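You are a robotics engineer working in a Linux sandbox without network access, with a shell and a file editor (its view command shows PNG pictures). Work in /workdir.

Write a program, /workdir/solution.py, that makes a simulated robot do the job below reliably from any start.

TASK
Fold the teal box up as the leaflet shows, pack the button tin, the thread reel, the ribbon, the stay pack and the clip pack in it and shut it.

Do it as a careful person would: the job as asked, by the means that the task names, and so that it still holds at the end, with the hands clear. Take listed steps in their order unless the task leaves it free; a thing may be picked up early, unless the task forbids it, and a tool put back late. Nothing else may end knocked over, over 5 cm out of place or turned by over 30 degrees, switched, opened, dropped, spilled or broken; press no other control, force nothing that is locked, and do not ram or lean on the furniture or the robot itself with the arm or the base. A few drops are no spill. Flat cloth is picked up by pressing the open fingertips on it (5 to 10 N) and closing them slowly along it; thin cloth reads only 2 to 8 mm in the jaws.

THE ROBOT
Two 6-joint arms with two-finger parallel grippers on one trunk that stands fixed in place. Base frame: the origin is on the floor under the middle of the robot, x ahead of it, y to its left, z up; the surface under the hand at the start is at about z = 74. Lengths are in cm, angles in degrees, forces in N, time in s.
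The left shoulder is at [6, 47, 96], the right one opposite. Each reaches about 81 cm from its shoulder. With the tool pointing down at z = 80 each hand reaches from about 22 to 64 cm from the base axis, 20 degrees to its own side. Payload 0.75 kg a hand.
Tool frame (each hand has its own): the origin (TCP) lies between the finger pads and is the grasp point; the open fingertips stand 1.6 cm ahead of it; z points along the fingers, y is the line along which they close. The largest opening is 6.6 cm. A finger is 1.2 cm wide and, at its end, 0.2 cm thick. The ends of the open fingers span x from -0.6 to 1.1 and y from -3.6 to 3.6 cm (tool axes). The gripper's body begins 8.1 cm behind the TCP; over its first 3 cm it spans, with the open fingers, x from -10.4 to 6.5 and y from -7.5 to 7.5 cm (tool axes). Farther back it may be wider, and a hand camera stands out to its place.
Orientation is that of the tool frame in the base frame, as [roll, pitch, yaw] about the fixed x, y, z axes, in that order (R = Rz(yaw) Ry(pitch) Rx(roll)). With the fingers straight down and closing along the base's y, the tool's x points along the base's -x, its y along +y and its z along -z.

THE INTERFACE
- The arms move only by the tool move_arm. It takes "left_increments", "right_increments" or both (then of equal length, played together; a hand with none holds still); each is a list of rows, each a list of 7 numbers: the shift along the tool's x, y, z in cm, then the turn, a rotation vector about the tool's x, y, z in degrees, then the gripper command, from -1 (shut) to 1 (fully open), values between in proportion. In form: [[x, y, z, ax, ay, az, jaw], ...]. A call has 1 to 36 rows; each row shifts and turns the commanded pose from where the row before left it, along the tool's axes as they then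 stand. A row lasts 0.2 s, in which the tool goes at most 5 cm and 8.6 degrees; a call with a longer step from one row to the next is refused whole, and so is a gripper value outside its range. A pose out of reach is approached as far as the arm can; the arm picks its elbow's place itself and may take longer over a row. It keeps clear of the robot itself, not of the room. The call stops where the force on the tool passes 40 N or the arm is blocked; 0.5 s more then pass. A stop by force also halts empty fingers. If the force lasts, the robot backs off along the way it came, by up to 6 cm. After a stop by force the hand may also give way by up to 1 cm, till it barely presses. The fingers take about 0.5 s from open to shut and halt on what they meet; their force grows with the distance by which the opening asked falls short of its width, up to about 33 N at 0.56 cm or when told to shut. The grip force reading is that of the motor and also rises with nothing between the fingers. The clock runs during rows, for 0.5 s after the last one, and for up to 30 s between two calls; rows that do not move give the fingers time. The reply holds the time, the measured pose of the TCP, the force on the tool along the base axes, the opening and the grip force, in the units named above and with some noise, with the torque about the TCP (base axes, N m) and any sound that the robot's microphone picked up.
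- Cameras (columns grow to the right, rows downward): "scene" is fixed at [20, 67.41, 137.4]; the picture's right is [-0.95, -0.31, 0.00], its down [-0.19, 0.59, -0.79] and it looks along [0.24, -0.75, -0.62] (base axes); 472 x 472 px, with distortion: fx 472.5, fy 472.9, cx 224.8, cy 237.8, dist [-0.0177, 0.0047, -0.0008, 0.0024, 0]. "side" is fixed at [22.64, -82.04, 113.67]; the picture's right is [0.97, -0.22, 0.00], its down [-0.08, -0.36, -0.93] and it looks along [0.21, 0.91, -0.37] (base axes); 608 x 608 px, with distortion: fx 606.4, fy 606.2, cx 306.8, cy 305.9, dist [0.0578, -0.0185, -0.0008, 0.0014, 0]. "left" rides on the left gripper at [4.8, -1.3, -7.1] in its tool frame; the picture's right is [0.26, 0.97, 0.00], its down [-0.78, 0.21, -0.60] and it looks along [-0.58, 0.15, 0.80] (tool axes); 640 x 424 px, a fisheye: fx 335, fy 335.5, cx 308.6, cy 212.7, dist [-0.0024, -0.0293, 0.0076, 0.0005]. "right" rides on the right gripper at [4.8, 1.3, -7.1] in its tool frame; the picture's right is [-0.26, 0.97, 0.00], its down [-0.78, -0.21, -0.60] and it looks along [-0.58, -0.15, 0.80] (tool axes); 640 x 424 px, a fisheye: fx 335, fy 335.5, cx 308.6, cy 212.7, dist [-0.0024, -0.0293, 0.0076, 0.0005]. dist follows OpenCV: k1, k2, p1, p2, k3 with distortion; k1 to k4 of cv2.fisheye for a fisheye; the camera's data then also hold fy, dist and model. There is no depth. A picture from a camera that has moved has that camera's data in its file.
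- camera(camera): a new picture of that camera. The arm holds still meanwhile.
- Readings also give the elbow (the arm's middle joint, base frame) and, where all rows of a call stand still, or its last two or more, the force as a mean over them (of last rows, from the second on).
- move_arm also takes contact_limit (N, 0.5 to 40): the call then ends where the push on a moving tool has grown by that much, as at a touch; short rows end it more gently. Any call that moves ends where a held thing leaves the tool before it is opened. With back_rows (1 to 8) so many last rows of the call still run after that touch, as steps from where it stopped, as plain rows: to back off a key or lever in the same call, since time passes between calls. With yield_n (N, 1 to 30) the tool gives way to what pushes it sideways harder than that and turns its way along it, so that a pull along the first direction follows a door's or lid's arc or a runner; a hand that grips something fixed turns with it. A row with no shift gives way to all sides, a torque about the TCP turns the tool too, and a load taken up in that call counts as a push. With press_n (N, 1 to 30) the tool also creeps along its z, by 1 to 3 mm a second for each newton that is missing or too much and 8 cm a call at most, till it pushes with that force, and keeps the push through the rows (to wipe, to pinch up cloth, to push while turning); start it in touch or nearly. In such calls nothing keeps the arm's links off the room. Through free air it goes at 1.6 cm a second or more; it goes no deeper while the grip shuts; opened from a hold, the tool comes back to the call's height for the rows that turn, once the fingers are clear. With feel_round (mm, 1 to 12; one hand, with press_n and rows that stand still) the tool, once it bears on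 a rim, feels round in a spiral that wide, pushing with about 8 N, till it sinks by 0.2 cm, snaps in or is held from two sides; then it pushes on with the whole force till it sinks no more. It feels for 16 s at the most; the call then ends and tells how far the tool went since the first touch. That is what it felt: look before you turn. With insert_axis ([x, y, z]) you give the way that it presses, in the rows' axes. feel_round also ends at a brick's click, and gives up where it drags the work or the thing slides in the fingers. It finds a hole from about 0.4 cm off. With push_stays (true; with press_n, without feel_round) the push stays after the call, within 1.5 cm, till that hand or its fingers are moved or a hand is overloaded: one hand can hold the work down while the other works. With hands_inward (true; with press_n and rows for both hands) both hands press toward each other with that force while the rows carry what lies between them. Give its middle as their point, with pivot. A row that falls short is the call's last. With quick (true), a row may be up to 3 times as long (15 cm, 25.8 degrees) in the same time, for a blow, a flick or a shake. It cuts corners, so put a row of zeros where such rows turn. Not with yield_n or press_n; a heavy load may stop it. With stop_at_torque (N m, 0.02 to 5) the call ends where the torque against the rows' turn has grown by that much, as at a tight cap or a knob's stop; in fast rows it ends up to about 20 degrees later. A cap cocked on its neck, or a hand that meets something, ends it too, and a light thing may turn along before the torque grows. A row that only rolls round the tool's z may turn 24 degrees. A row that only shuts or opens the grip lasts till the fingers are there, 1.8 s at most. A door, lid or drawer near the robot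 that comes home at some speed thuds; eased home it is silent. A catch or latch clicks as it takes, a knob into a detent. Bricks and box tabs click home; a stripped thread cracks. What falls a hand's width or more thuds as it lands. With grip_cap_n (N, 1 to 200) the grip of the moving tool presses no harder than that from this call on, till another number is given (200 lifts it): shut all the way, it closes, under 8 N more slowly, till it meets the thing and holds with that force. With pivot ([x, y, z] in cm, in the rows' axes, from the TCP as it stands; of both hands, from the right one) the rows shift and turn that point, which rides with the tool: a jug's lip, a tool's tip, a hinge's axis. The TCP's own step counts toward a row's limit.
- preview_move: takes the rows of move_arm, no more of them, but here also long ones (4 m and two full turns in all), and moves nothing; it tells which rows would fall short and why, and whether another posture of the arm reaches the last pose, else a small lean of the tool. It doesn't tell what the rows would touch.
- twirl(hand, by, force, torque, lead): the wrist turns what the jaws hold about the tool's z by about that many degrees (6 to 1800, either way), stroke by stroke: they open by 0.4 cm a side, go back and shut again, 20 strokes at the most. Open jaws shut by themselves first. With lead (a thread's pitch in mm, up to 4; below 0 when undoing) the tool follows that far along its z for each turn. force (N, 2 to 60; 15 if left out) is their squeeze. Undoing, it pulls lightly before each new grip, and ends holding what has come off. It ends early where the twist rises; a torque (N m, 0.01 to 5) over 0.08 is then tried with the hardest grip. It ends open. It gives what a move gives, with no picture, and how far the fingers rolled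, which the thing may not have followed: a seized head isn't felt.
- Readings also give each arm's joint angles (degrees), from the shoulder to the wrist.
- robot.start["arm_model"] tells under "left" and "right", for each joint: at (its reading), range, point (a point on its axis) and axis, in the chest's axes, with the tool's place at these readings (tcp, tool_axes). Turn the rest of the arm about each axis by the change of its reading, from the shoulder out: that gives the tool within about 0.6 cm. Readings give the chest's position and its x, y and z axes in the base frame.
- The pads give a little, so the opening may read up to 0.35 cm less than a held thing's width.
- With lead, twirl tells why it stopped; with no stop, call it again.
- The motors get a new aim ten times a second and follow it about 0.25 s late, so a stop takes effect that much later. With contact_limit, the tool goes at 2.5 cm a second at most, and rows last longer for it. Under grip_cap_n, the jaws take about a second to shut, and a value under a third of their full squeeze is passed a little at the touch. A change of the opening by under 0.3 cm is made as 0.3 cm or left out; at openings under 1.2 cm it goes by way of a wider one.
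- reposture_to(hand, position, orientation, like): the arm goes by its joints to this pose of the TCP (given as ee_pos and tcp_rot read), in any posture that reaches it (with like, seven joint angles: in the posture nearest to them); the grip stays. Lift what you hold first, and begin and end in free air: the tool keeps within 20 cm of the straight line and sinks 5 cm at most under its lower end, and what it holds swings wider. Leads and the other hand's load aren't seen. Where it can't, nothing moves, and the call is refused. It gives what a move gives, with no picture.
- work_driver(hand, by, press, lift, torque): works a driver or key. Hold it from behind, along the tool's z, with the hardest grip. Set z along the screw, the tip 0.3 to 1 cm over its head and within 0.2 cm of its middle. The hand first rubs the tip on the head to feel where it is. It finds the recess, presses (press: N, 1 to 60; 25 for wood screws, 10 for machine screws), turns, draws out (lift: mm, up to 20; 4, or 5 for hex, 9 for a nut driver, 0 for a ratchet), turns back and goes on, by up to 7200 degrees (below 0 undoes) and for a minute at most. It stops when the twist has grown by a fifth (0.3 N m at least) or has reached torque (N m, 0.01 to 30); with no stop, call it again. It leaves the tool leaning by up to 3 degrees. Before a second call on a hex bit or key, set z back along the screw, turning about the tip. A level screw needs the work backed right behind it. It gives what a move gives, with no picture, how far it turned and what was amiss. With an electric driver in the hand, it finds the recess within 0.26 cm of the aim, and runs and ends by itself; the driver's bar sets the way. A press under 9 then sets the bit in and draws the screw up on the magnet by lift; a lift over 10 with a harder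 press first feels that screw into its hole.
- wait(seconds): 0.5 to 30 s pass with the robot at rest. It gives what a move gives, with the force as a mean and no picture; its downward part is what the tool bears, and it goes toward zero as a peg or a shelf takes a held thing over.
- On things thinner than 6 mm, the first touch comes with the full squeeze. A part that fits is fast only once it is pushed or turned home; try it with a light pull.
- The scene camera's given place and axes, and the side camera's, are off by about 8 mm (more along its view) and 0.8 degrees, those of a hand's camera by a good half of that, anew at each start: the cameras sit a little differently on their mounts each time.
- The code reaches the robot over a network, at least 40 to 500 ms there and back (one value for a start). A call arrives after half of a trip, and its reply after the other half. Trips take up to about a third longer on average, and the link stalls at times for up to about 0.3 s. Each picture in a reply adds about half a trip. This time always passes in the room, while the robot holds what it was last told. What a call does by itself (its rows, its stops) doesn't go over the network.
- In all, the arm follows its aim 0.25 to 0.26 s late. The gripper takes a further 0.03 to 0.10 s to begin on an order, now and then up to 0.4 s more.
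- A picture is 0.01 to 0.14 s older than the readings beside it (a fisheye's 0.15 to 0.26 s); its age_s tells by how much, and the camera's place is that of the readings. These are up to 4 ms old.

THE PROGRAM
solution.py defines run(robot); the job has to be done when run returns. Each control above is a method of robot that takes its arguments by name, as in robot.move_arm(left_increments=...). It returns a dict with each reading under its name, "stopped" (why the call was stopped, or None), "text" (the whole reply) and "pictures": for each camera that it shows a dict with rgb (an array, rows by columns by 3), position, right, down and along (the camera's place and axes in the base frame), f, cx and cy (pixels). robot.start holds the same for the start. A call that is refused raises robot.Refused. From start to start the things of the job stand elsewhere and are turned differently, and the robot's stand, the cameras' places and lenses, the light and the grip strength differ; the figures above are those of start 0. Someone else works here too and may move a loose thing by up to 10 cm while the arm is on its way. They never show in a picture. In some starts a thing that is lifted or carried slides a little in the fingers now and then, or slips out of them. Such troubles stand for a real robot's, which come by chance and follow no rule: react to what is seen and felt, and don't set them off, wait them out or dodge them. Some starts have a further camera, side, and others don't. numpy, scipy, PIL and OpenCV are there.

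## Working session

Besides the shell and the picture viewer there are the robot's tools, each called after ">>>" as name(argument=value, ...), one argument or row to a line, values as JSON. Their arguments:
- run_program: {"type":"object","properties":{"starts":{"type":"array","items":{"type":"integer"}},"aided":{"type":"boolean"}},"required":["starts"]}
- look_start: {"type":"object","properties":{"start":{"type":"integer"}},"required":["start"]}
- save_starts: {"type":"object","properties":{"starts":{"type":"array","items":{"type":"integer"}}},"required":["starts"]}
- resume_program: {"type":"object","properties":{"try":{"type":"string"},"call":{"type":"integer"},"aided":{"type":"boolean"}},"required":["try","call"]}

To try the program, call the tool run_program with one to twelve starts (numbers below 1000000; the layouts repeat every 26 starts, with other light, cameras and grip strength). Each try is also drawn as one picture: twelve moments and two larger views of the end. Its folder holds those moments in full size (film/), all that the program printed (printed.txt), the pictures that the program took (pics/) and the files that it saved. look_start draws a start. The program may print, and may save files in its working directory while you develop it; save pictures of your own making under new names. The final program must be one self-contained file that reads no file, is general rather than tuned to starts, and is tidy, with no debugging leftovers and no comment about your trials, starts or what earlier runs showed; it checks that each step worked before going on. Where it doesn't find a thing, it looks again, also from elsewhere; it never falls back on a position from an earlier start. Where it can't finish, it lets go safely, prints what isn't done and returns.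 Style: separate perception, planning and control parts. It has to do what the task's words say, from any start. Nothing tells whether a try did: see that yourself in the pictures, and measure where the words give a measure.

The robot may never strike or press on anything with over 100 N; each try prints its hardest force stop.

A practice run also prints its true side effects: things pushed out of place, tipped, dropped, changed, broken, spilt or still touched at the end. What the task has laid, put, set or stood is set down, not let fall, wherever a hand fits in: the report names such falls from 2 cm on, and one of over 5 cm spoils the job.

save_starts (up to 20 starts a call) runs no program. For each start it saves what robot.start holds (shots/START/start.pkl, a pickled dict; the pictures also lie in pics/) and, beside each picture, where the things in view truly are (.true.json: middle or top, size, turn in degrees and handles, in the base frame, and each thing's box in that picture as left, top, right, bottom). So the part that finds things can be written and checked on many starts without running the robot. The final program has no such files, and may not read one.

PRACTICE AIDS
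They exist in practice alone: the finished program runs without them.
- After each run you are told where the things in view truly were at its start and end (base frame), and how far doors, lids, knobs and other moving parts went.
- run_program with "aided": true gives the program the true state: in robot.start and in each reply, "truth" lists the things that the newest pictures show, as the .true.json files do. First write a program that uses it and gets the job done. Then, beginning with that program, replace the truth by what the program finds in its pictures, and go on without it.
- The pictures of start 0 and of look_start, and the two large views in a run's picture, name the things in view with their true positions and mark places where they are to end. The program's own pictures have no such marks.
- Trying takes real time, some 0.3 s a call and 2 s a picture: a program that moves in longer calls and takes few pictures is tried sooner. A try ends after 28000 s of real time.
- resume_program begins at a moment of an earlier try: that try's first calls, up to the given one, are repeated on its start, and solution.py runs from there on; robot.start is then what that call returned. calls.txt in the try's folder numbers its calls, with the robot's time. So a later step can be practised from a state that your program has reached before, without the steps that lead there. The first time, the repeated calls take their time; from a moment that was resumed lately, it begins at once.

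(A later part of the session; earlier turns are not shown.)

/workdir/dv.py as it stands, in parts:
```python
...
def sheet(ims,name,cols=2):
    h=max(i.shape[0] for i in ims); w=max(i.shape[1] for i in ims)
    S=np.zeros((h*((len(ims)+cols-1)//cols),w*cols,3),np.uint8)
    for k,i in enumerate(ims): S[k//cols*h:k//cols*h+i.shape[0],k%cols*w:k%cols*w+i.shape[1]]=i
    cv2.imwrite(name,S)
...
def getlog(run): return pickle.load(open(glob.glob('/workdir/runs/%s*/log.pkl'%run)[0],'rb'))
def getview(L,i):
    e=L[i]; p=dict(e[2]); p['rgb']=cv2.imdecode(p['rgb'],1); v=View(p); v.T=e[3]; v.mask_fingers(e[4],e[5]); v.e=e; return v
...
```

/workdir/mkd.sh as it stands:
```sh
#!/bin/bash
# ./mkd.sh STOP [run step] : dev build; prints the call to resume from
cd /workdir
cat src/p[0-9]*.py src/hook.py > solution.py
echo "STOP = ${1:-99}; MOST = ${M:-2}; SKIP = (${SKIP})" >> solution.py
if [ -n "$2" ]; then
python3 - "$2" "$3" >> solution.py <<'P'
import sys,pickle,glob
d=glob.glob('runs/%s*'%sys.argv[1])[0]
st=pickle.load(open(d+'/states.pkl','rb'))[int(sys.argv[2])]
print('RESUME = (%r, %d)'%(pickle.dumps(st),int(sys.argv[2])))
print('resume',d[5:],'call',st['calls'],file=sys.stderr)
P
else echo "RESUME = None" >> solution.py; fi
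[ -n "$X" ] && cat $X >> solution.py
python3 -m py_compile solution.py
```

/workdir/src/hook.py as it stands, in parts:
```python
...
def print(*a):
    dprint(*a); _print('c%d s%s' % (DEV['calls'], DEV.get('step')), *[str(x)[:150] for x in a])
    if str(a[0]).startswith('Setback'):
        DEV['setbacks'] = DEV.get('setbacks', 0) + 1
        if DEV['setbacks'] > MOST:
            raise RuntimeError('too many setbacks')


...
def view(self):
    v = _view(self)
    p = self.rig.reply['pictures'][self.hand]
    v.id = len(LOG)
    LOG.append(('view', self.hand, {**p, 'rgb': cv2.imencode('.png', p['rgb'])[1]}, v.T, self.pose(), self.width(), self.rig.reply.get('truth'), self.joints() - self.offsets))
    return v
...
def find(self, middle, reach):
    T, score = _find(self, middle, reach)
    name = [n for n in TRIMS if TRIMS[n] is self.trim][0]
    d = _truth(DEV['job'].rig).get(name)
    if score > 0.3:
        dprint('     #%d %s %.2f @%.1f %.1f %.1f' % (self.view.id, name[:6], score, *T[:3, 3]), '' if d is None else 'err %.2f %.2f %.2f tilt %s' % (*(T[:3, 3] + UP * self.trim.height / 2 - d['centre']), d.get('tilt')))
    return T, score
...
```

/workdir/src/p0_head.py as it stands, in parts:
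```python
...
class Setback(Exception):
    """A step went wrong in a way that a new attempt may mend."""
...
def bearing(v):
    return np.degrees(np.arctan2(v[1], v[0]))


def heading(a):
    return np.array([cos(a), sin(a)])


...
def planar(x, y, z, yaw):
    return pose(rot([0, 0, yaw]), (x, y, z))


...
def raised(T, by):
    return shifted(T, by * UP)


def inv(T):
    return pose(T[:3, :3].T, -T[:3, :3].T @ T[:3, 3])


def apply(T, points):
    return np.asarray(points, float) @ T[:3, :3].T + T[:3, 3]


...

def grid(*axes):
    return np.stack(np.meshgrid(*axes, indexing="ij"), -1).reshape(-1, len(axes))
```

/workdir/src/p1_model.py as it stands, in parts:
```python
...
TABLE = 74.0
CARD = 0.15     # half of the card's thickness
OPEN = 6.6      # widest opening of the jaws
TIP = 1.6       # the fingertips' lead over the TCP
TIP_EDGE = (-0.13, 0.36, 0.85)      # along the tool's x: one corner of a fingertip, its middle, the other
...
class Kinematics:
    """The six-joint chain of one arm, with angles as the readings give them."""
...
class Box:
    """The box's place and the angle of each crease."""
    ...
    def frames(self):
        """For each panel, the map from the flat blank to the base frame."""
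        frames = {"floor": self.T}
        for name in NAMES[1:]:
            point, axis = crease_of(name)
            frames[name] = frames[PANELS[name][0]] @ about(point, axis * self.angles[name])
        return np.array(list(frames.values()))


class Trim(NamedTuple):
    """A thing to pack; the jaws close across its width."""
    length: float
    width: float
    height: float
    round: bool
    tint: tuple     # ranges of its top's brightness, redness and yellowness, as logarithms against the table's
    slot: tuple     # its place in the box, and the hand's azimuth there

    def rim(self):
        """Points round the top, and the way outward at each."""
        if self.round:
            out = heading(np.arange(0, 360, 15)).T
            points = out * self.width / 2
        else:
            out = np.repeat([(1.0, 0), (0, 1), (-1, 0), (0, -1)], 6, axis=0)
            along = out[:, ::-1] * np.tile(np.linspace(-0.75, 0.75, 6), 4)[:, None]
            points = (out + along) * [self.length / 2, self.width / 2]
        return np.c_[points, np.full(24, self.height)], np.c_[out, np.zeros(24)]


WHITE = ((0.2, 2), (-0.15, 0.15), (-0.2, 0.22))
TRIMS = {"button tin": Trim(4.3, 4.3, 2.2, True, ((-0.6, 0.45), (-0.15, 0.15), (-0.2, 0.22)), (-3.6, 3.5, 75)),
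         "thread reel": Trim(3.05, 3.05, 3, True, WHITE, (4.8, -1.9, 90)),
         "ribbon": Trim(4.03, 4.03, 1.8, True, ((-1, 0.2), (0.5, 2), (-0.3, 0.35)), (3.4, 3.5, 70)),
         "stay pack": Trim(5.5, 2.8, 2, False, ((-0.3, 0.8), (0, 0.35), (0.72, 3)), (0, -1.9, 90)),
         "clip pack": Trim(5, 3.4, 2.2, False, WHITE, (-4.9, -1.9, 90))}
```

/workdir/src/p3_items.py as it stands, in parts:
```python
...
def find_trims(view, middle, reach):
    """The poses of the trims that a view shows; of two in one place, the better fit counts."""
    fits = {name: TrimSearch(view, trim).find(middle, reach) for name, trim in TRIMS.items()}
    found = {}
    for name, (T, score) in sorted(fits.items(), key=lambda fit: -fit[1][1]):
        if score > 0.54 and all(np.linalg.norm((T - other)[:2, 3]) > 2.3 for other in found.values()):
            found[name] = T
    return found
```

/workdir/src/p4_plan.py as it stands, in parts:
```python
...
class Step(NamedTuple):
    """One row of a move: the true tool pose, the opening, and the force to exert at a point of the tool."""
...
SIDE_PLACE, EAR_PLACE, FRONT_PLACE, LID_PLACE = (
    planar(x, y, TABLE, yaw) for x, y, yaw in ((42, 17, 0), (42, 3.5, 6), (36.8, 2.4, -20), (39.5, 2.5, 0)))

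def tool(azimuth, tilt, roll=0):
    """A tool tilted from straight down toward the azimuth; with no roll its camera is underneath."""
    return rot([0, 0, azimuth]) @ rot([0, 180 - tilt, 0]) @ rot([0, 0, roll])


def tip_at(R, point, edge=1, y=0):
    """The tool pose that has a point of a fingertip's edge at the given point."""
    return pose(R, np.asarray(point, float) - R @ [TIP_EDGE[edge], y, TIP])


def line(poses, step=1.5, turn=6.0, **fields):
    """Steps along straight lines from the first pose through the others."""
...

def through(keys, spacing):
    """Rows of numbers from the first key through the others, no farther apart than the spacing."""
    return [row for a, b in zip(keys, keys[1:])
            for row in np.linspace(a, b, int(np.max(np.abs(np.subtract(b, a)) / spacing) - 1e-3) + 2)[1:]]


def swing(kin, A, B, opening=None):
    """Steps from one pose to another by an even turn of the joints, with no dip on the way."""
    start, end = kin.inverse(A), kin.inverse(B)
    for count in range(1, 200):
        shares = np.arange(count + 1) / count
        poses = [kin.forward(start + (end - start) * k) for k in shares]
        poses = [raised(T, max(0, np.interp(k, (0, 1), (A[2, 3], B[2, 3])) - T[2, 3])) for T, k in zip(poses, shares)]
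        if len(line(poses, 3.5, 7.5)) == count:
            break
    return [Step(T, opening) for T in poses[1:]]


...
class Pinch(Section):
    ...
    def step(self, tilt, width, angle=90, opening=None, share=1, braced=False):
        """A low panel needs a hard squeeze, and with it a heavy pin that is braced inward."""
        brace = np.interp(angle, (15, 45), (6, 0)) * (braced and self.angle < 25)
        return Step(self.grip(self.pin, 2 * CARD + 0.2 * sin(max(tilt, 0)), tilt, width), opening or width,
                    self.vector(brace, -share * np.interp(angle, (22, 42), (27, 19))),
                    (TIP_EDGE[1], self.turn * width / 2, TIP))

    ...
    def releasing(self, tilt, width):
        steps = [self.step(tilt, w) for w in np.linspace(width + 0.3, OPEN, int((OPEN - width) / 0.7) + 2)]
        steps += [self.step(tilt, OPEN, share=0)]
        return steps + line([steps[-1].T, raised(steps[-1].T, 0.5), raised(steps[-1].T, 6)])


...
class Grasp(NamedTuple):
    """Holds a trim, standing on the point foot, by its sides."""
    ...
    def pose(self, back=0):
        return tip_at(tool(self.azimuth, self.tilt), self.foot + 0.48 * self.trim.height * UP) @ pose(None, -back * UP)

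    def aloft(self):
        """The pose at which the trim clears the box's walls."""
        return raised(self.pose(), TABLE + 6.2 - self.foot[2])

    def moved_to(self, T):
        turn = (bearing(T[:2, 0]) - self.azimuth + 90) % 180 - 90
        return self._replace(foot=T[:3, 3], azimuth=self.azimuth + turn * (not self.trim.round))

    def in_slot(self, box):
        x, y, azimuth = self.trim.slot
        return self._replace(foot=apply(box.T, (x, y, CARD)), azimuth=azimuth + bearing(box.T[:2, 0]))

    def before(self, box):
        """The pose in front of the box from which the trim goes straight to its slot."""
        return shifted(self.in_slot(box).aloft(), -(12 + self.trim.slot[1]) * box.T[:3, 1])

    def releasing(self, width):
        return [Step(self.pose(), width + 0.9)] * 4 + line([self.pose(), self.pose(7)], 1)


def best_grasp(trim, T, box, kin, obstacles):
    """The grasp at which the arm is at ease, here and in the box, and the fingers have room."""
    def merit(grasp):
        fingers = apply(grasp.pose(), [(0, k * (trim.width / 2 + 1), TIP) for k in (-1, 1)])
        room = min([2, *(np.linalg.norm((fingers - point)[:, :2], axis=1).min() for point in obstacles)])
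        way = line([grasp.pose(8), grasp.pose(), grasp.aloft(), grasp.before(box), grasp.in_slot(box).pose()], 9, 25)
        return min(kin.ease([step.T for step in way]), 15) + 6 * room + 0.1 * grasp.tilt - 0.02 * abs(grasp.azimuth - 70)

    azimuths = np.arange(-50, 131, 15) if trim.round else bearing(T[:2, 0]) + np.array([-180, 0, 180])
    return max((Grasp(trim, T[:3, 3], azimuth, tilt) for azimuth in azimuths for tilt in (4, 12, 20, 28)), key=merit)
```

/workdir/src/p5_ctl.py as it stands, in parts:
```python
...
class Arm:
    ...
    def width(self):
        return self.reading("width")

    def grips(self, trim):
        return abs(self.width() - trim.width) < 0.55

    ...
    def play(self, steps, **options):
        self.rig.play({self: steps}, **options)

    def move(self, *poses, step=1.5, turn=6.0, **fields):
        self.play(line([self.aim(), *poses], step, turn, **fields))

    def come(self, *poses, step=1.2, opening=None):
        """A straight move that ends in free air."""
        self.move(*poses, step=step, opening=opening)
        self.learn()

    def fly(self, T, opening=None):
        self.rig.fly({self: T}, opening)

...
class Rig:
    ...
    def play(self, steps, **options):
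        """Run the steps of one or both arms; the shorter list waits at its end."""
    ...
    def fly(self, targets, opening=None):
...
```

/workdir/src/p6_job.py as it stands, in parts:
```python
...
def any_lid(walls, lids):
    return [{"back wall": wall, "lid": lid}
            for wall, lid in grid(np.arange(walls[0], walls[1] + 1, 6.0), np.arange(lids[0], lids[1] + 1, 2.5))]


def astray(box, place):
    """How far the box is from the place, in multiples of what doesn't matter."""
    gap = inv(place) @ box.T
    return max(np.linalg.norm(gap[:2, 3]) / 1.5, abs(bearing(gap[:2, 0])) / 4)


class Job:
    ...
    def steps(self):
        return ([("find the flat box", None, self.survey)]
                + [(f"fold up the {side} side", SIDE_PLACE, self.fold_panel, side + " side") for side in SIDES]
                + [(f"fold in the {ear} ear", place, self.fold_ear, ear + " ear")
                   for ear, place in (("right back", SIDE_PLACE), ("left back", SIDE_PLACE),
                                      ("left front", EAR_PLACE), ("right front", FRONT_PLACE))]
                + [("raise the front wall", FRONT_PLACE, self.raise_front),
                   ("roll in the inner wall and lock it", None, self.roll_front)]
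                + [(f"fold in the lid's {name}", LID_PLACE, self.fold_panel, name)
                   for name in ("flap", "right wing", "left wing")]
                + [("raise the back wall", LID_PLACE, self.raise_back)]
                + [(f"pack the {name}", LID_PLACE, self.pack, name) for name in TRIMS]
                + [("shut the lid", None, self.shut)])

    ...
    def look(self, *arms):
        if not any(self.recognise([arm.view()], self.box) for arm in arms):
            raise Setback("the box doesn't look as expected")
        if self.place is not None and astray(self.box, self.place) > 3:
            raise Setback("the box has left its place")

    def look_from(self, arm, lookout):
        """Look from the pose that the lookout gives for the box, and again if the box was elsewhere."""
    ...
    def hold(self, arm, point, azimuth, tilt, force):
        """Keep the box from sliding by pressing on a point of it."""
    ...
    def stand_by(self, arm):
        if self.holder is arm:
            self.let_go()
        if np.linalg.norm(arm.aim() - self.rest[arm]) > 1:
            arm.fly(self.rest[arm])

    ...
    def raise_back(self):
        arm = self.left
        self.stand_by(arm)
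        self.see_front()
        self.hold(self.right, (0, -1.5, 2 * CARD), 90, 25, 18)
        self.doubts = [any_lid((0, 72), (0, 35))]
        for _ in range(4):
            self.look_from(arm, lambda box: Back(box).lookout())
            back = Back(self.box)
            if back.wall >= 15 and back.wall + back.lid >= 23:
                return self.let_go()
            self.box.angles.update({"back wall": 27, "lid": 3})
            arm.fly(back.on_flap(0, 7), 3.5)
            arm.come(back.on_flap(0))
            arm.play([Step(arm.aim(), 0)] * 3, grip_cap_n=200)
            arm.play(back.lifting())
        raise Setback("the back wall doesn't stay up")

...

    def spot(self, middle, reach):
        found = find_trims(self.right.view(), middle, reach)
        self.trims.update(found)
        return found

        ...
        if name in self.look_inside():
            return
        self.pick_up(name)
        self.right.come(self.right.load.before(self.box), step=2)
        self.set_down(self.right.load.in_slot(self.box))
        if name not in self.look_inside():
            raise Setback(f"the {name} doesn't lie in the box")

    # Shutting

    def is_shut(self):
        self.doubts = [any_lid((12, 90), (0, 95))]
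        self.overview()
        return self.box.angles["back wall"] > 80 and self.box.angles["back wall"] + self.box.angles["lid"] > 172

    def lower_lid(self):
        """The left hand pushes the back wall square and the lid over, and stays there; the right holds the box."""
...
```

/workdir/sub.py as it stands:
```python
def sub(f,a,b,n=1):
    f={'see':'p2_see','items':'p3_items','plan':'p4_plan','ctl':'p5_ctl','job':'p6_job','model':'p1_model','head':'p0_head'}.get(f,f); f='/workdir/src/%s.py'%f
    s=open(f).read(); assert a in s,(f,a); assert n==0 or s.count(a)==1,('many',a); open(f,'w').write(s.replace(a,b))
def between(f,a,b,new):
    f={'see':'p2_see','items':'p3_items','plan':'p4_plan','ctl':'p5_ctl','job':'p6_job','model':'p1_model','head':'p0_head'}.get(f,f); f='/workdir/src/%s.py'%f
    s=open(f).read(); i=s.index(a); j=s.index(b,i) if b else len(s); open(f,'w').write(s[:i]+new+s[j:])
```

```bash
cd /workdir && for s in 2 9 11 14; do echo "-- $s"; grep -c "#" runs/065_start$s/dev.txt; grep "==" runs/065_start$s/dev.txt | tr '\n' ' ' | sed 's/pack the//g'; echo; done; cat dv.py
```

```text
-- 2
74
== 0 find the flat box c0 t0 == 13  button tin c20 t32 == 14  thread reel c52 t94 == 15  ribbon c77 t139 == 16  stay pack c94 t169 == 17  clip pack c111 t203 == end t234 40.1 3.0 0.0 FW0 WT0 IW0 BW0 LS0 LFE0 LW0 RS0 RFE0 
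-- 9
75
== 0 find the flat box c0 t0 == 13  button tin c20 t30 == 14  thread reel c52 t90 == 15  ribbon c77 t132 == 16  stay pack c94 t164 == 17  clip pack c111 t195 == end t226 39.5 2.6 1.0 FW0 WT0 IW-0 BW0 LS0 LFE0 LW0 RS0 RFE0 
-- 11
74
== 0 find the flat box c0 t0 == 13  button tin c20 t27 == 14  thread reel c58 t92 == 15  ribbon c75 t120 == 16  stay pack c92 t147 == 17  clip pack c109 t176 == end t204 40.1 2.3 -3.0 FW0 WT0 IW-0 BW0 LS0 LFE0 LW0 RS0 RFE0 
-- 14
81
== 0 find the flat box c0 t0 == 13  button tin c20 t28 == 14  thread reel c52 t85 == 15  ribbon c77 t125 == 16  stay pack c94 t154 == 17  clip pack c111 t184 == end t212 40.0 2.7 -5.0 FW0 WT0 IW-0 BW0 LS0 LFE0 LW0 RS0 RFE0 
import pickle, json, sys, time, glob
for f in 'p0_head p1_model p2_see p3_items'.split(): exec(open('/workdir/src/%s.py'%f).read())
np.set_printoptions(precision=2, suppress=True, linewidth=200)
TN={'left wing':'left lid wing','right wing':'right lid wing','flap':'lid flap'}
def tbox(t, old=None):
    t=t['things'] if isinstance(t,dict) else t
    d={x['name']:x for x in t}
    b=Box(old.T if old else np.eye(4), old.angles if old else None)
    if 'teal box' in d: b.T=planar(*d['teal box']['centre'][:2],74,d['teal box']['yaw'])
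    for n in NAMES[1:]:
        k='teal box '+TN.get(n,n)
        if k in d: b.angles[n]=d[k]['now']
    return b
def draw(v, box, name=None, z=1):
    im=(255*(v.rgb/255)**0.7*(0.6+0.4*v.clear[...,None])).astype(np.uint8)[...,::-1].copy()
    im=cv2.resize(im,None,fx=z,fy=z)
    o=Outline(v,box); off=o.offsets(3)
    for p,f in zip(o.px,off):
        cv2.circle(im,tuple(int(round((c+.5)*z-.5)) for c in p),1,(0,255,255) if abs(f)<2 else (0,0,255),-1)
    if name: cv2.imwrite(name,im)
    return im
def sheet(ims,name,cols=2):
    h=max(i.shape[0] for i in ims); w=max(i.shape[1] for i in ims)
    S=np.zeros((h*((len(ims)+cols-1)//cols),w*cols,3),np.uint8)
    for k,i in enumerate(ims): S[k//cols*h:k//cols*h+i.shape[0],k%cols*w:k%cols*w+i.shape[1]]=i
    cv2.imwrite(name,S)
def tcp(r,h): return pose(Rotation.from_euler('xyz', r[h+'_tcp_rot'], degrees=True).as_matrix(), r[h+'_ee_pos'])
def brief(b): return '%.2f %.2f %.1f '%(*b.T[:2,3],bearing(b.T[:2,0]))+' '.join('%s%.1f'%(''.join(w[0] for w in n.split()).upper() if n!='flap' else 'FL',a) for n,a in b.angles.items() if abs(a)>.3)
def getlog(run): return pickle.load(open(glob.glob('/workdir/runs/%s*/log.pkl'%run)[0],'rb'))
def getview(L,i):
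    e=L[i]; p=dict(e[2]); p['rgb']=cv2.imdecode(p['rgb'],1); v=View(p); v.T=e[3]; v.mask_fingers(e[4],e[5]); v.e=e; return v
def gettrack(L,i):
    e=L[i]; return [getview(L,j) for j in e[1]], Box(e[2],e[3]), e[4], e[5], Box(e[6],e[7])
```

```bash
cd /workdir && cat > /tmp/v1.py <<'E'
exec(open('/workdir/dv.py').read())
L=getlog('065_start13')
ims=[]
for i in (48,76,97,198):
    v=getview(L,i); ims.append((255*(v.rgb/255)**0.8*(0.6+0.4*v.clear[...,None])).astype(np.uint8)[...,::-1].copy())
    print(i, v.e[4][:3,3], np.round(bearing(v.e[4][:2,2])), np.round(np.degrees(np.arccos(-v.e[4][2,2]))))
sheet(ims,'/workdir/v/t.png')
E
python3 /tmp/v1.py; for s in 2 11; do sed -n '/== 13/,/== 15/p' runs/065_start$s/dev.txt | grep -E "button|thread|==|Setb" | awk '$4>0.5 || /==/ || $3>0.5' | cut -c1-100 | head -14; done
```

```text
48 [ 38.81 -31.89  93.03] 25.0 5.0
76 [ 40.89 -32.6   82.53] 130.0 28.0
97 [ 40.89 -32.66  82.77] 130.0 28.0
198 [ 43.56 -38.98  82.79] 150.0 28.0
== 13 pack the button tin c20 t32
     #55 button 0.73 @37.4 -26.6 74.7 err -0.64 -0.76 -0.10 tilt 0
     #55 thread 0.46 @53.0 -32.7 74.5 err 17.46 1.29 -0.30 tilt 0
     #59 button 0.66 @37.3 -26.5 74.6 err -0.67 -0.74 -0.20 tilt 0
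     #73 button 0.77 @35.8 5.2 74.1 err -0.13 -0.69 -0.23 tilt 0
     #73 thread 0.48 @35.1 4.8 73.6 err -0.43 38.81 -1.23 tilt 0
== 14 pack the thread reel c52 t94
     #79 button 0.76 @35.9 5.2 74.2 err -0.04 -0.71 -0.10 tilt 0
     #79 thread 0.47 @35.4 4.2 74.9 err -0.09 38.22 0.10 tilt 0
     #82 button 0.50 @53.0 -34.3 74.5 err 17.14 -40.25 0.20 tilt 0
     #82 thread 0.49 @52.2 -34.8 74.6 err 16.69 -0.78 -0.20 tilt 0
     #85 button 0.32 @49.4 -14.4 74.5 err 13.54 -20.30 0.20 tilt 0
     #85 thread 0.41 @51.3 -31.6 75.2 err 15.77 2.41 0.40 tilt 0
     #88 button 0.32 @26.8 -54.1 74.5 err -9.10 -60.03 0.20 tilt 0
== 13 pack the button tin c20 t27
     #55 button 0.47 @53.2 -30.1 74.0 err 18.01 -2.03 -0.80 tilt 0
     #55 thread 0.45 @52.2 -28.6 74.6 err 16.89 8.13 -0.20 tilt 0
     #58 button 0.37 @61.9 -22.7 74.6 err 26.69 5.42 -0.20 tilt 0
     #58 thread 0.47 @52.1 -28.3 74.7 err 16.77 8.43 -0.10 tilt 0
     #61 button 0.43 @52.1 -28.5 73.8 err 16.89 -0.36 -1.00 tilt 0
     #61 thread 0.40 @52.0 -28.4 74.3 err 16.65 8.35 -0.50 tilt 0
     #64 button 0.73 @35.2 -27.7 74.8 err -0.03 0.36 -0.00 tilt 0
     #64 thread 0.81 @35.3 -36.2 75.0 err 0.01 0.47 0.20 tilt 0
     #68 button 0.68 @35.3 -27.7 74.7 err 0.12 0.38 -0.10 tilt 0
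     #82 button 0.76 @36.4 5.9 74.1 err -0.05 0.36 -0.18 tilt 0
     #82 thread 0.46 @35.9 5.1 74.3 err 0.57 41.84 -0.48 tilt 0
== 14 pack the thread reel c58 t92
     #88 button 0.77 @36.4 5.9 74.0 err -0.08 0.37 -0.30 tilt 0
```

View /workdir/v/t.png

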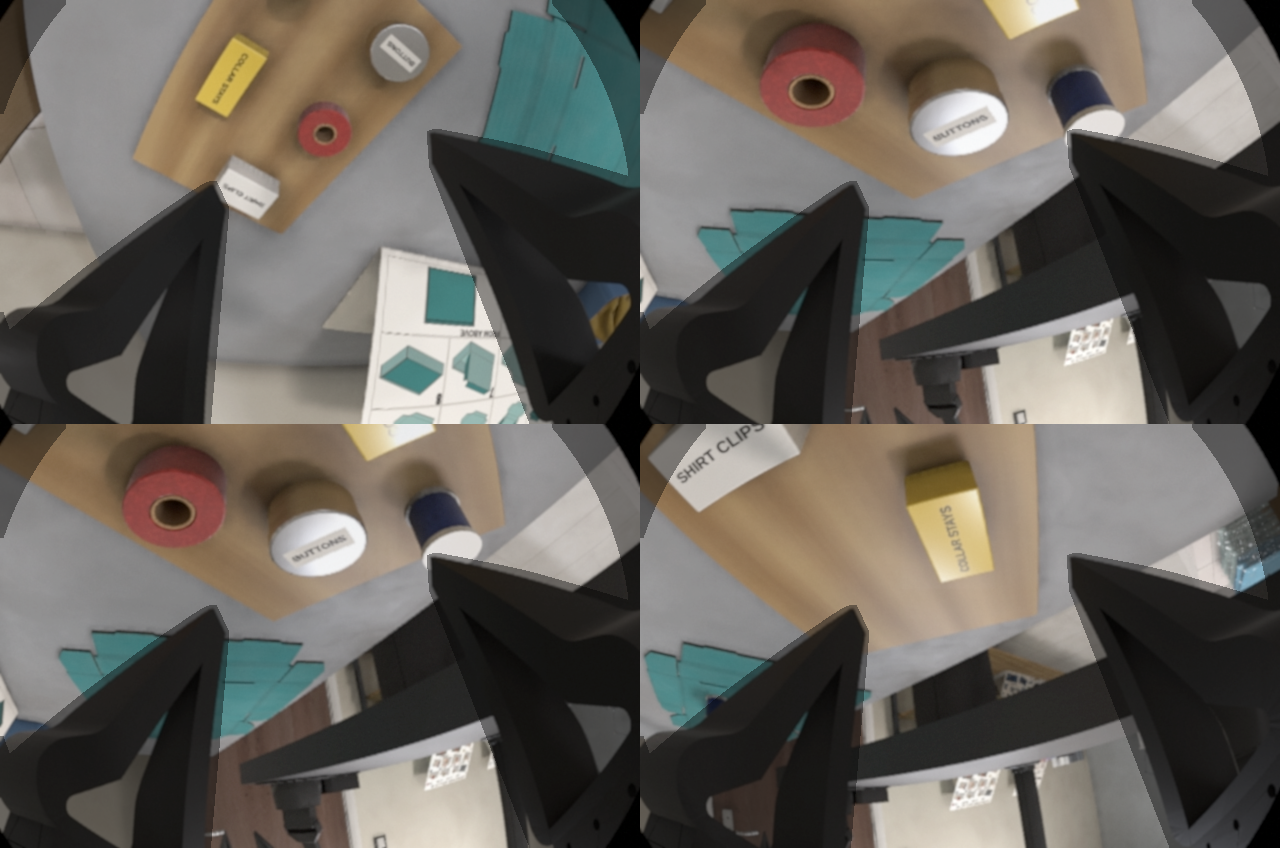

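```bash
cd /workdir && cat > /tmp/e5.py <<'E'
import sys; sys.path.insert(0,'/workdir')
from sub import sub, between
sub('model','((-0.6, 0.45), (-0.15, 0.15), (-0.2, 0.22))','((-0.6, 2), *WHITE[1:])')
sub('items','''        if score > 0.54 and all(np.linalg.norm((T - other)[:2, 3]) > 2.3 for other in found.values()):
''','''        if (score > 0.54 and abs(T[2, 3] - middle[2]) < 1.05
                and all(np.linalg.norm((T - other)[:2, 3]) > 2.3 for other in found.values())):
''')
sub('model','''class Trim(NamedTuple):''','''    def holds(self, points):
        return (np.abs(apply(inv(self.T), points)) < (8.9, 6.6, 4.2)).all()

    def brim(self):
        """Points round the top of the walls."""
        corners = [(9.65 * x, 7.3 * y, 4.8) for x, y in ((1, 1), (-1, 1), (-1, -1), (1, -1), (1, 1))]
        return apply(self.T, through(corners, 0.8))


class Trim(NamedTuple):''')
sub('model','''        return np.array(list(frames.values()))


    def holds''','''        return np.array(list(frames.values()))

    def holds''')
s=open('/workdir/src/p4_plan.py').read()
i=s.index('def through('); j=s.index('def swing(')
th=s[i:j]; open('/workdir/src/p4_plan.py','w').write(s[:i]+s[j:])
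sub('head','def grid(',th+'def grid(')
between('plan','def best_grasp',None,'''def clearance(T, opening, points):
    """How far the points stay from the fingers and the gripper's body."""
    x, y, z = apply(inv(T), points).T
    back = TIP - z
    fingers = np.max([TIP_EDGE[0] - 0.345 * back - x, x - TIP_EDGE[2] - 0.207 * back,
                      np.abs(y) - opening / 2 - 0.21 - 0.47 * back, -back], axis=0)
    return np.minimum(fingers, np.max([-10.4 - x, x - 6.5, np.abs(y) - 7.5, 8 - back], axis=0)).min()


def best_grasp(trim, T, box, kin, obstacles):
    """The grasp at which the arm is at ease, here and in the box, and the hand has room."""
    def merit(grasp):
        way = line([grasp.pose(8), grasp.pose(), grasp.aloft(), grasp.before(box), grasp.in_slot(box).pose()], 9, 25)
        ease, room = kin.ease([step.T for step in way]), clearance(grasp.pose(), grasp.opening(), obstacles)
        return min(ease, 15) + 12 * min(room, 1) + 0.1 * grasp.tilt - 0.02 * abs(grasp.azimuth - 70)

    azimuths = np.arange(-50, 131, 15) if trim.round else bearing(T[:2, 0]) + np.array([-180, 0, 180])
    return max((Grasp(trim, T[:3, 3], azimuth, tilt) for azimuth in azimuths for tilt in (4, 12, 20, 28)), key=merit)
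''')
between('plan','    def moved_to','    def in_slot','''    def opening(self):
        return min(self.trim.width + 2, OPEN)

''')
between('job','    def spot(self','    # Shutting','''    def spot(self, point, azimuth, height):
        """The trims that show round a point from above; the fingers' shade and glare change with the azimuth."""
        T = pose(tool(azimuth, 2), (*point - 3 * heading(azimuth), TABLE + height))
        if self.right.kin.ease([T]) < 0:
            return {}
        self.right.fly(T, OPEN)
        found = find_trims(self.right.view(), (*point, TABLE + 0.4), 0.9 * height)
        self.trims.update(found)
        return found

    def seek(self, name):
        """The pose of a trim, looked for where it was seen last, then all over the table."""
        near = [(self.trims[name][:2, 3], azimuth, 15) for azimuth in (75, 15, 120) if name in self.trims]
        for lookout in near + [((x, y), azimuth, 21) for x, y, azimuth in SWEEP]:
            if name in self.spot(*lookout):
                return self.trims[name]
        raise Setback(f"the {name} isn't to be seen")

    def rim_of(self, name):
        return apply(self.trims[name], TRIMS[name].rim()[0])

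    def is_packed(self, name):
        self.seek(name)
        return self.box.holds(self.rim_of(name))

    def pick_up(self, name):
        arm, trim, T = self.right, TRIMS[name], self.seek(name)
        obstacles = np.concatenate([self.box.brim()] + [self.rim_of(other) for other in self.trims if other != name])
        grasp = best_grasp(trim, T, self.box, arm.kin, obstacles)
        arm.fly(grasp.pose(8), grasp.opening())
        arm.come(grasp.pose(5))
        arm.come(grasp.pose(), step=0.8)
        arm.play([Step(grasp.pose(), 0)] * 8, grip_cap_n=7)
        if not arm.grips(trim):
            raise Setback(f"the {name} isn't between the fingers")
        arm.load = grasp
        arm.move(grasp.aloft(), step=1)

    def set_down(self, grasp):
        arm = self.right
        arm.come(grasp.aloft())
        arm.move(raised(grasp.pose(), 1), step=1)
        arm.move(grasp.pose(), step=0.3)
        arm.load = None
        arm.play(grasp.releasing(arm.width()))

    def pack(self, name):
        """Take a trim from wherever it is to its slot; the other hand's camera watches that the box stays put."""
        self.stand_by(self.left)
        self.look_from(self.right, lambda box: box.T @ tip_at(tool(90, 8), (0, -4.5, 15)))
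        self.pick_up(name)
        box, load = self.box, self.right.load
        self.right.come(load.before(box), step=2)
        self.look(self.left)
        if astray(self.box, box.T) > 1.2:
            raise Setback("the box has been moved")
        self.box, slot = box, load.in_slot(box)
        self.set_down(slot)
        self.trims[name] = pose(None, slot.foot)
        if not self.is_packed(name):
            raise Setback(f"the {name} doesn't lie in the box")

    def check_contents(self):
        seen = self.spot(self.box.T[:2, 3], 90, 17)
        for name in TRIMS:
            if not (self.box.holds(self.rim_of(name)) if name in seen else self.is_packed(name)):
                self.pack(name)

''')
sub('job','''                + [("shut the lid", None, self.shut)])''','''                + [("check the contents", None, self.check_contents), ("shut the lid", None, self.shut)])''')
sub('job','''        self.hold(self.right, (0, -1.5, 2 * CARD), 90, 25, 18)
        self.doubts = [any_lid((0, 72), (0, 35))]''','''        self.hold(self.right, (0, -1.5, 2 * CARD), 90, 25, 18)
        self.doubts = [any_lid((0, 72), (0, 35))]''')
sub('plan','''

def tool(azimuth''','''
# Points of the table to look down on in search of a trim, each with the hand's azimuth.
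SWEEP = ((45, -32, 75), (44, -22, 50), (37, -31, 0), (54, -30, 15), (45, -42, 40), (41, -10, 75), (40, 2, 90),
         (45, -32, 125), (31, -14, 30), (54, -10, 30), (45, -30, -30))


def tool(azimuth''')
s=open('/workdir/src/hook.py').read().replace('if score > 0.3:','if score > 0.5:')
open('/workdir/src/hook.py','w').write(s)
E
python3 /tmp/e5.py; cat > t_reg.py <<'E'
exec(open('/workdir/dv.py').read())
import collections
C=collections.Counter()
for run in sys.argv[1:]:
    L=getlog(run); tracked={j for e in L if e[0]=='track' for j in e[1]}
    for i,e in enumerate(L):
        if e[0]=='view' and e[1]=='right' and i>45 and i not in tracked and i<260:
            v=getview(L,i); t=e[6]; t=t['things'] if isinstance(t,dict) else t; d={x['name']:x for x in t}
            T=e[4]; mid=T[:3,3]+T[:3,2]*(T[2,3]-75)/-T[2,2]
            f=find_trims(v,(*mid[:2],74.4),12)
            for n,P in f.items():
                err=np.linalg.norm(P[:2,3]-d[n]['centre'][:2]) if n in d else 99
                C[n,err<1.6]+=1
                if err>=1.6: print(run,i,n,P[:3,3],err)
print(C)
E
time python3 t_reg.py 065_start13 065_start2 065_start11 065_start9 065_start6; cat > t_grasp.py <<'E'
import glob; exec("".join(open(f).read() for f in sorted(glob.glob("src/p[0-9]*.py"))))
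import json
K=Kinematics('right'); b=Box(LID_PLACE)
print([int(K.ease([pose(tool(a,2),(*np.array([x,y])-3*heading(a),TABLE+21))])) for x,y,a in SWEEP])
print([[int(K.ease([pose(tool(a,2),(*np.array(p)-3*heading(a),TABLE+15))])) for a in (75,15,120)] for p in ((33,-33),(59,-24),(52,-36),(35,0.6),(44,0.6),(36,6),(43,6))])
for n,p,yaw in (('button tin',(36,-2,74.3),0),('thread reel',(46.5,-2.5,74.3),0),('stay pack',(39.5,-1,74.3),60),('clip pack',(35,-7.5,74),100),('clip pack',(59,-24,74.8),-82),('stay pack',(41,-37,74.8),-32)):
    g=best_grasp(TRIMS[n],planar(*p,yaw),b,K,b.brim()); print(n,g.azimuth,g.tilt,round(clearance(g.pose(),g.opening(),b.brim()),2),round(K.ease([g.pose()])), round(clearance(g.in_slot(b).pose(),g.trim.width+.9,b.brim()),2))
E
python3 t_grasp.py
```

```text
065_start9 59 stay pack [ 44.21 -37.68  74.  ] 1.7923801739183316
Counter({('button tin', np.True_): 63, ('ribbon', np.True_): 50, ('stay pack', np.True_): 46, ('thread reel', np.True_): 44, ('clip pack', np.True_): 25, ('stay pack', np.False_): 1})
[53, 52, 58, 45, 56, 43, 1, 49, 55, -60, 52]
[[48, 45, 53], [14, 21, 1], [45, 48, 39], [31, 26, 22], [5, 2, -61], [6, 1, -60], [-62, -63, -64]]
button tin 85 12 0.33 25 0.93
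thread reel 70 20 -1.01 19 0.75
stay pack 59.99999999999999 4 0.44 15 3.8
clip pack 100.0 28 1.95 33 0.2
clip pack 98.0 28 14.97 13 0.2
stay pack 148.0 28 16.23 19 1.35
real	0m22.127s
user	0m21.875s
sys	0m0.370s
```

```bash
cd /workdir && cat > /tmp/e6.py <<'E'
import sys; sys.path.insert(0,'/workdir')
from sub import sub, between
between('job','    def spot(self','    def seek','''    def spot(self, point, azimuth, distance):
        """The trims that show round a point of the table; glare and what the fingers hide change with the azimuth."""
        middle = (*point, TABLE + 0.4)
        for tilt in range(2, 30, 6):
            T = pose(tool(azimuth, tilt), middle) @ pose(None, (3, 0, -distance))
            if self.right.kin.ease([T]) > 10:
                self.right.fly(T, OPEN)
                found = find_trims(self.right.view(), middle, 0.9 * distance)
                self.trims.update(found)
                return found
        return {}

''')
E
python3 /tmp/e6.py; cat > /tmp/t.py <<'E'
import glob; exec("".join(open(f).read() for f in sorted(glob.glob("/workdir/src/p[0-9]*.py"))))
K=Kinematics('right'); b=Box(LID_PLACE)
def tl(p,a,d):
    for t in range(2,30,6):
        T=pose(tool(a,t),(*p,74.4))@pose(None,(3,0,-d))
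        if K.ease([T])>10: return t
print([tl((x,y),a,21) for x,y,a in SWEEP]); print([[tl(p,a,15) for a in (75,15,120)] for p in ((33,-33),(59,-24),(52,-36),(35,0.6),(44,0.6),(36,6),(43,6))])
for n,t in TRIMS.items():
    print(n,[(round(clearance(g.pose(),t.width+.9,b.brim()),1),int(K.ease([g.pose(),g.aloft(),g.pose(7)]))) for g in [Grasp(t,np.zeros(3),0,k).in_slot(b) for k in (4,12,20,28)]])
E
python3 /tmp/t.py
```

```text
[2, 2, 2, 2, 2, 2, 8, 2, 2, 8, 2]
[[2, 2, 2], [2, 2, None], [2, 2, 2], [2, 2, 2], [8, 8, 26], [8, 8, 14], [14, 14, None]]
button tin [(np.float64(1.1), -60), (np.float64(0.9), 11), (np.float64(0.5), 17), (np.float64(0.2), 21)]
thread reel [(np.float64(1.1), -60), (np.float64(1.0), 8), (np.float64(0.7), 14), (np.float64(0.5), 17)]
ribbon [(np.float64(0.8), -63), (np.float64(1.4), -60), (np.float64(1.3), 8), (np.float64(0.3), 13)]
stay pack [(np.float64(3.8), 10), (np.float64(3.0), 16), (np.float64(2.2), 20), (np.float64(1.3), 22)]
clip pack [(np.float64(0.7), 17), (np.float64(0.5), 22), (np.float64(0.3), 25), (np.float64(0.2), 27)]
```

```bash
cd /workdir && cat > /tmp/e7.py <<'E'
import sys; sys.path.insert(0,'/workdir')
from sub import sub, between
between('plan','    def merit(grasp):','    azimuths = np.arange(-50','''    def merit(grasp):
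        slot = grasp.in_slot(box).pose()
        way = line([grasp.pose(8), grasp.pose(), grasp.aloft(), grasp.before(box), slot], 9, 25)
        room = clearance(grasp.pose(), grasp.opening(), obstacles), clearance(slot, trim.width + 0.9, box.brim())
        return (min(kin.ease([step.T for step in way]), 12) + np.minimum(room, 1) @ [12, 5]
                + 0.02 * (grasp.tilt - abs(grasp.azimuth - 70)))

''')
E
python3 /tmp/e7.py; python3 t_grasp.py | tail -6; M=8 ./mkd.sh 99
```

```text
button tin 85 12 0.33 25 0.93
thread reel 70 20 -1.01 19 0.75
stay pack 59.99999999999999 4 0.44 15 3.8
clip pack 100.0 20 1.49 33 0.31
clip pack 98.0 12 9.79 12 0.51
stay pack 148.0 28 16.23 19 1.35
```

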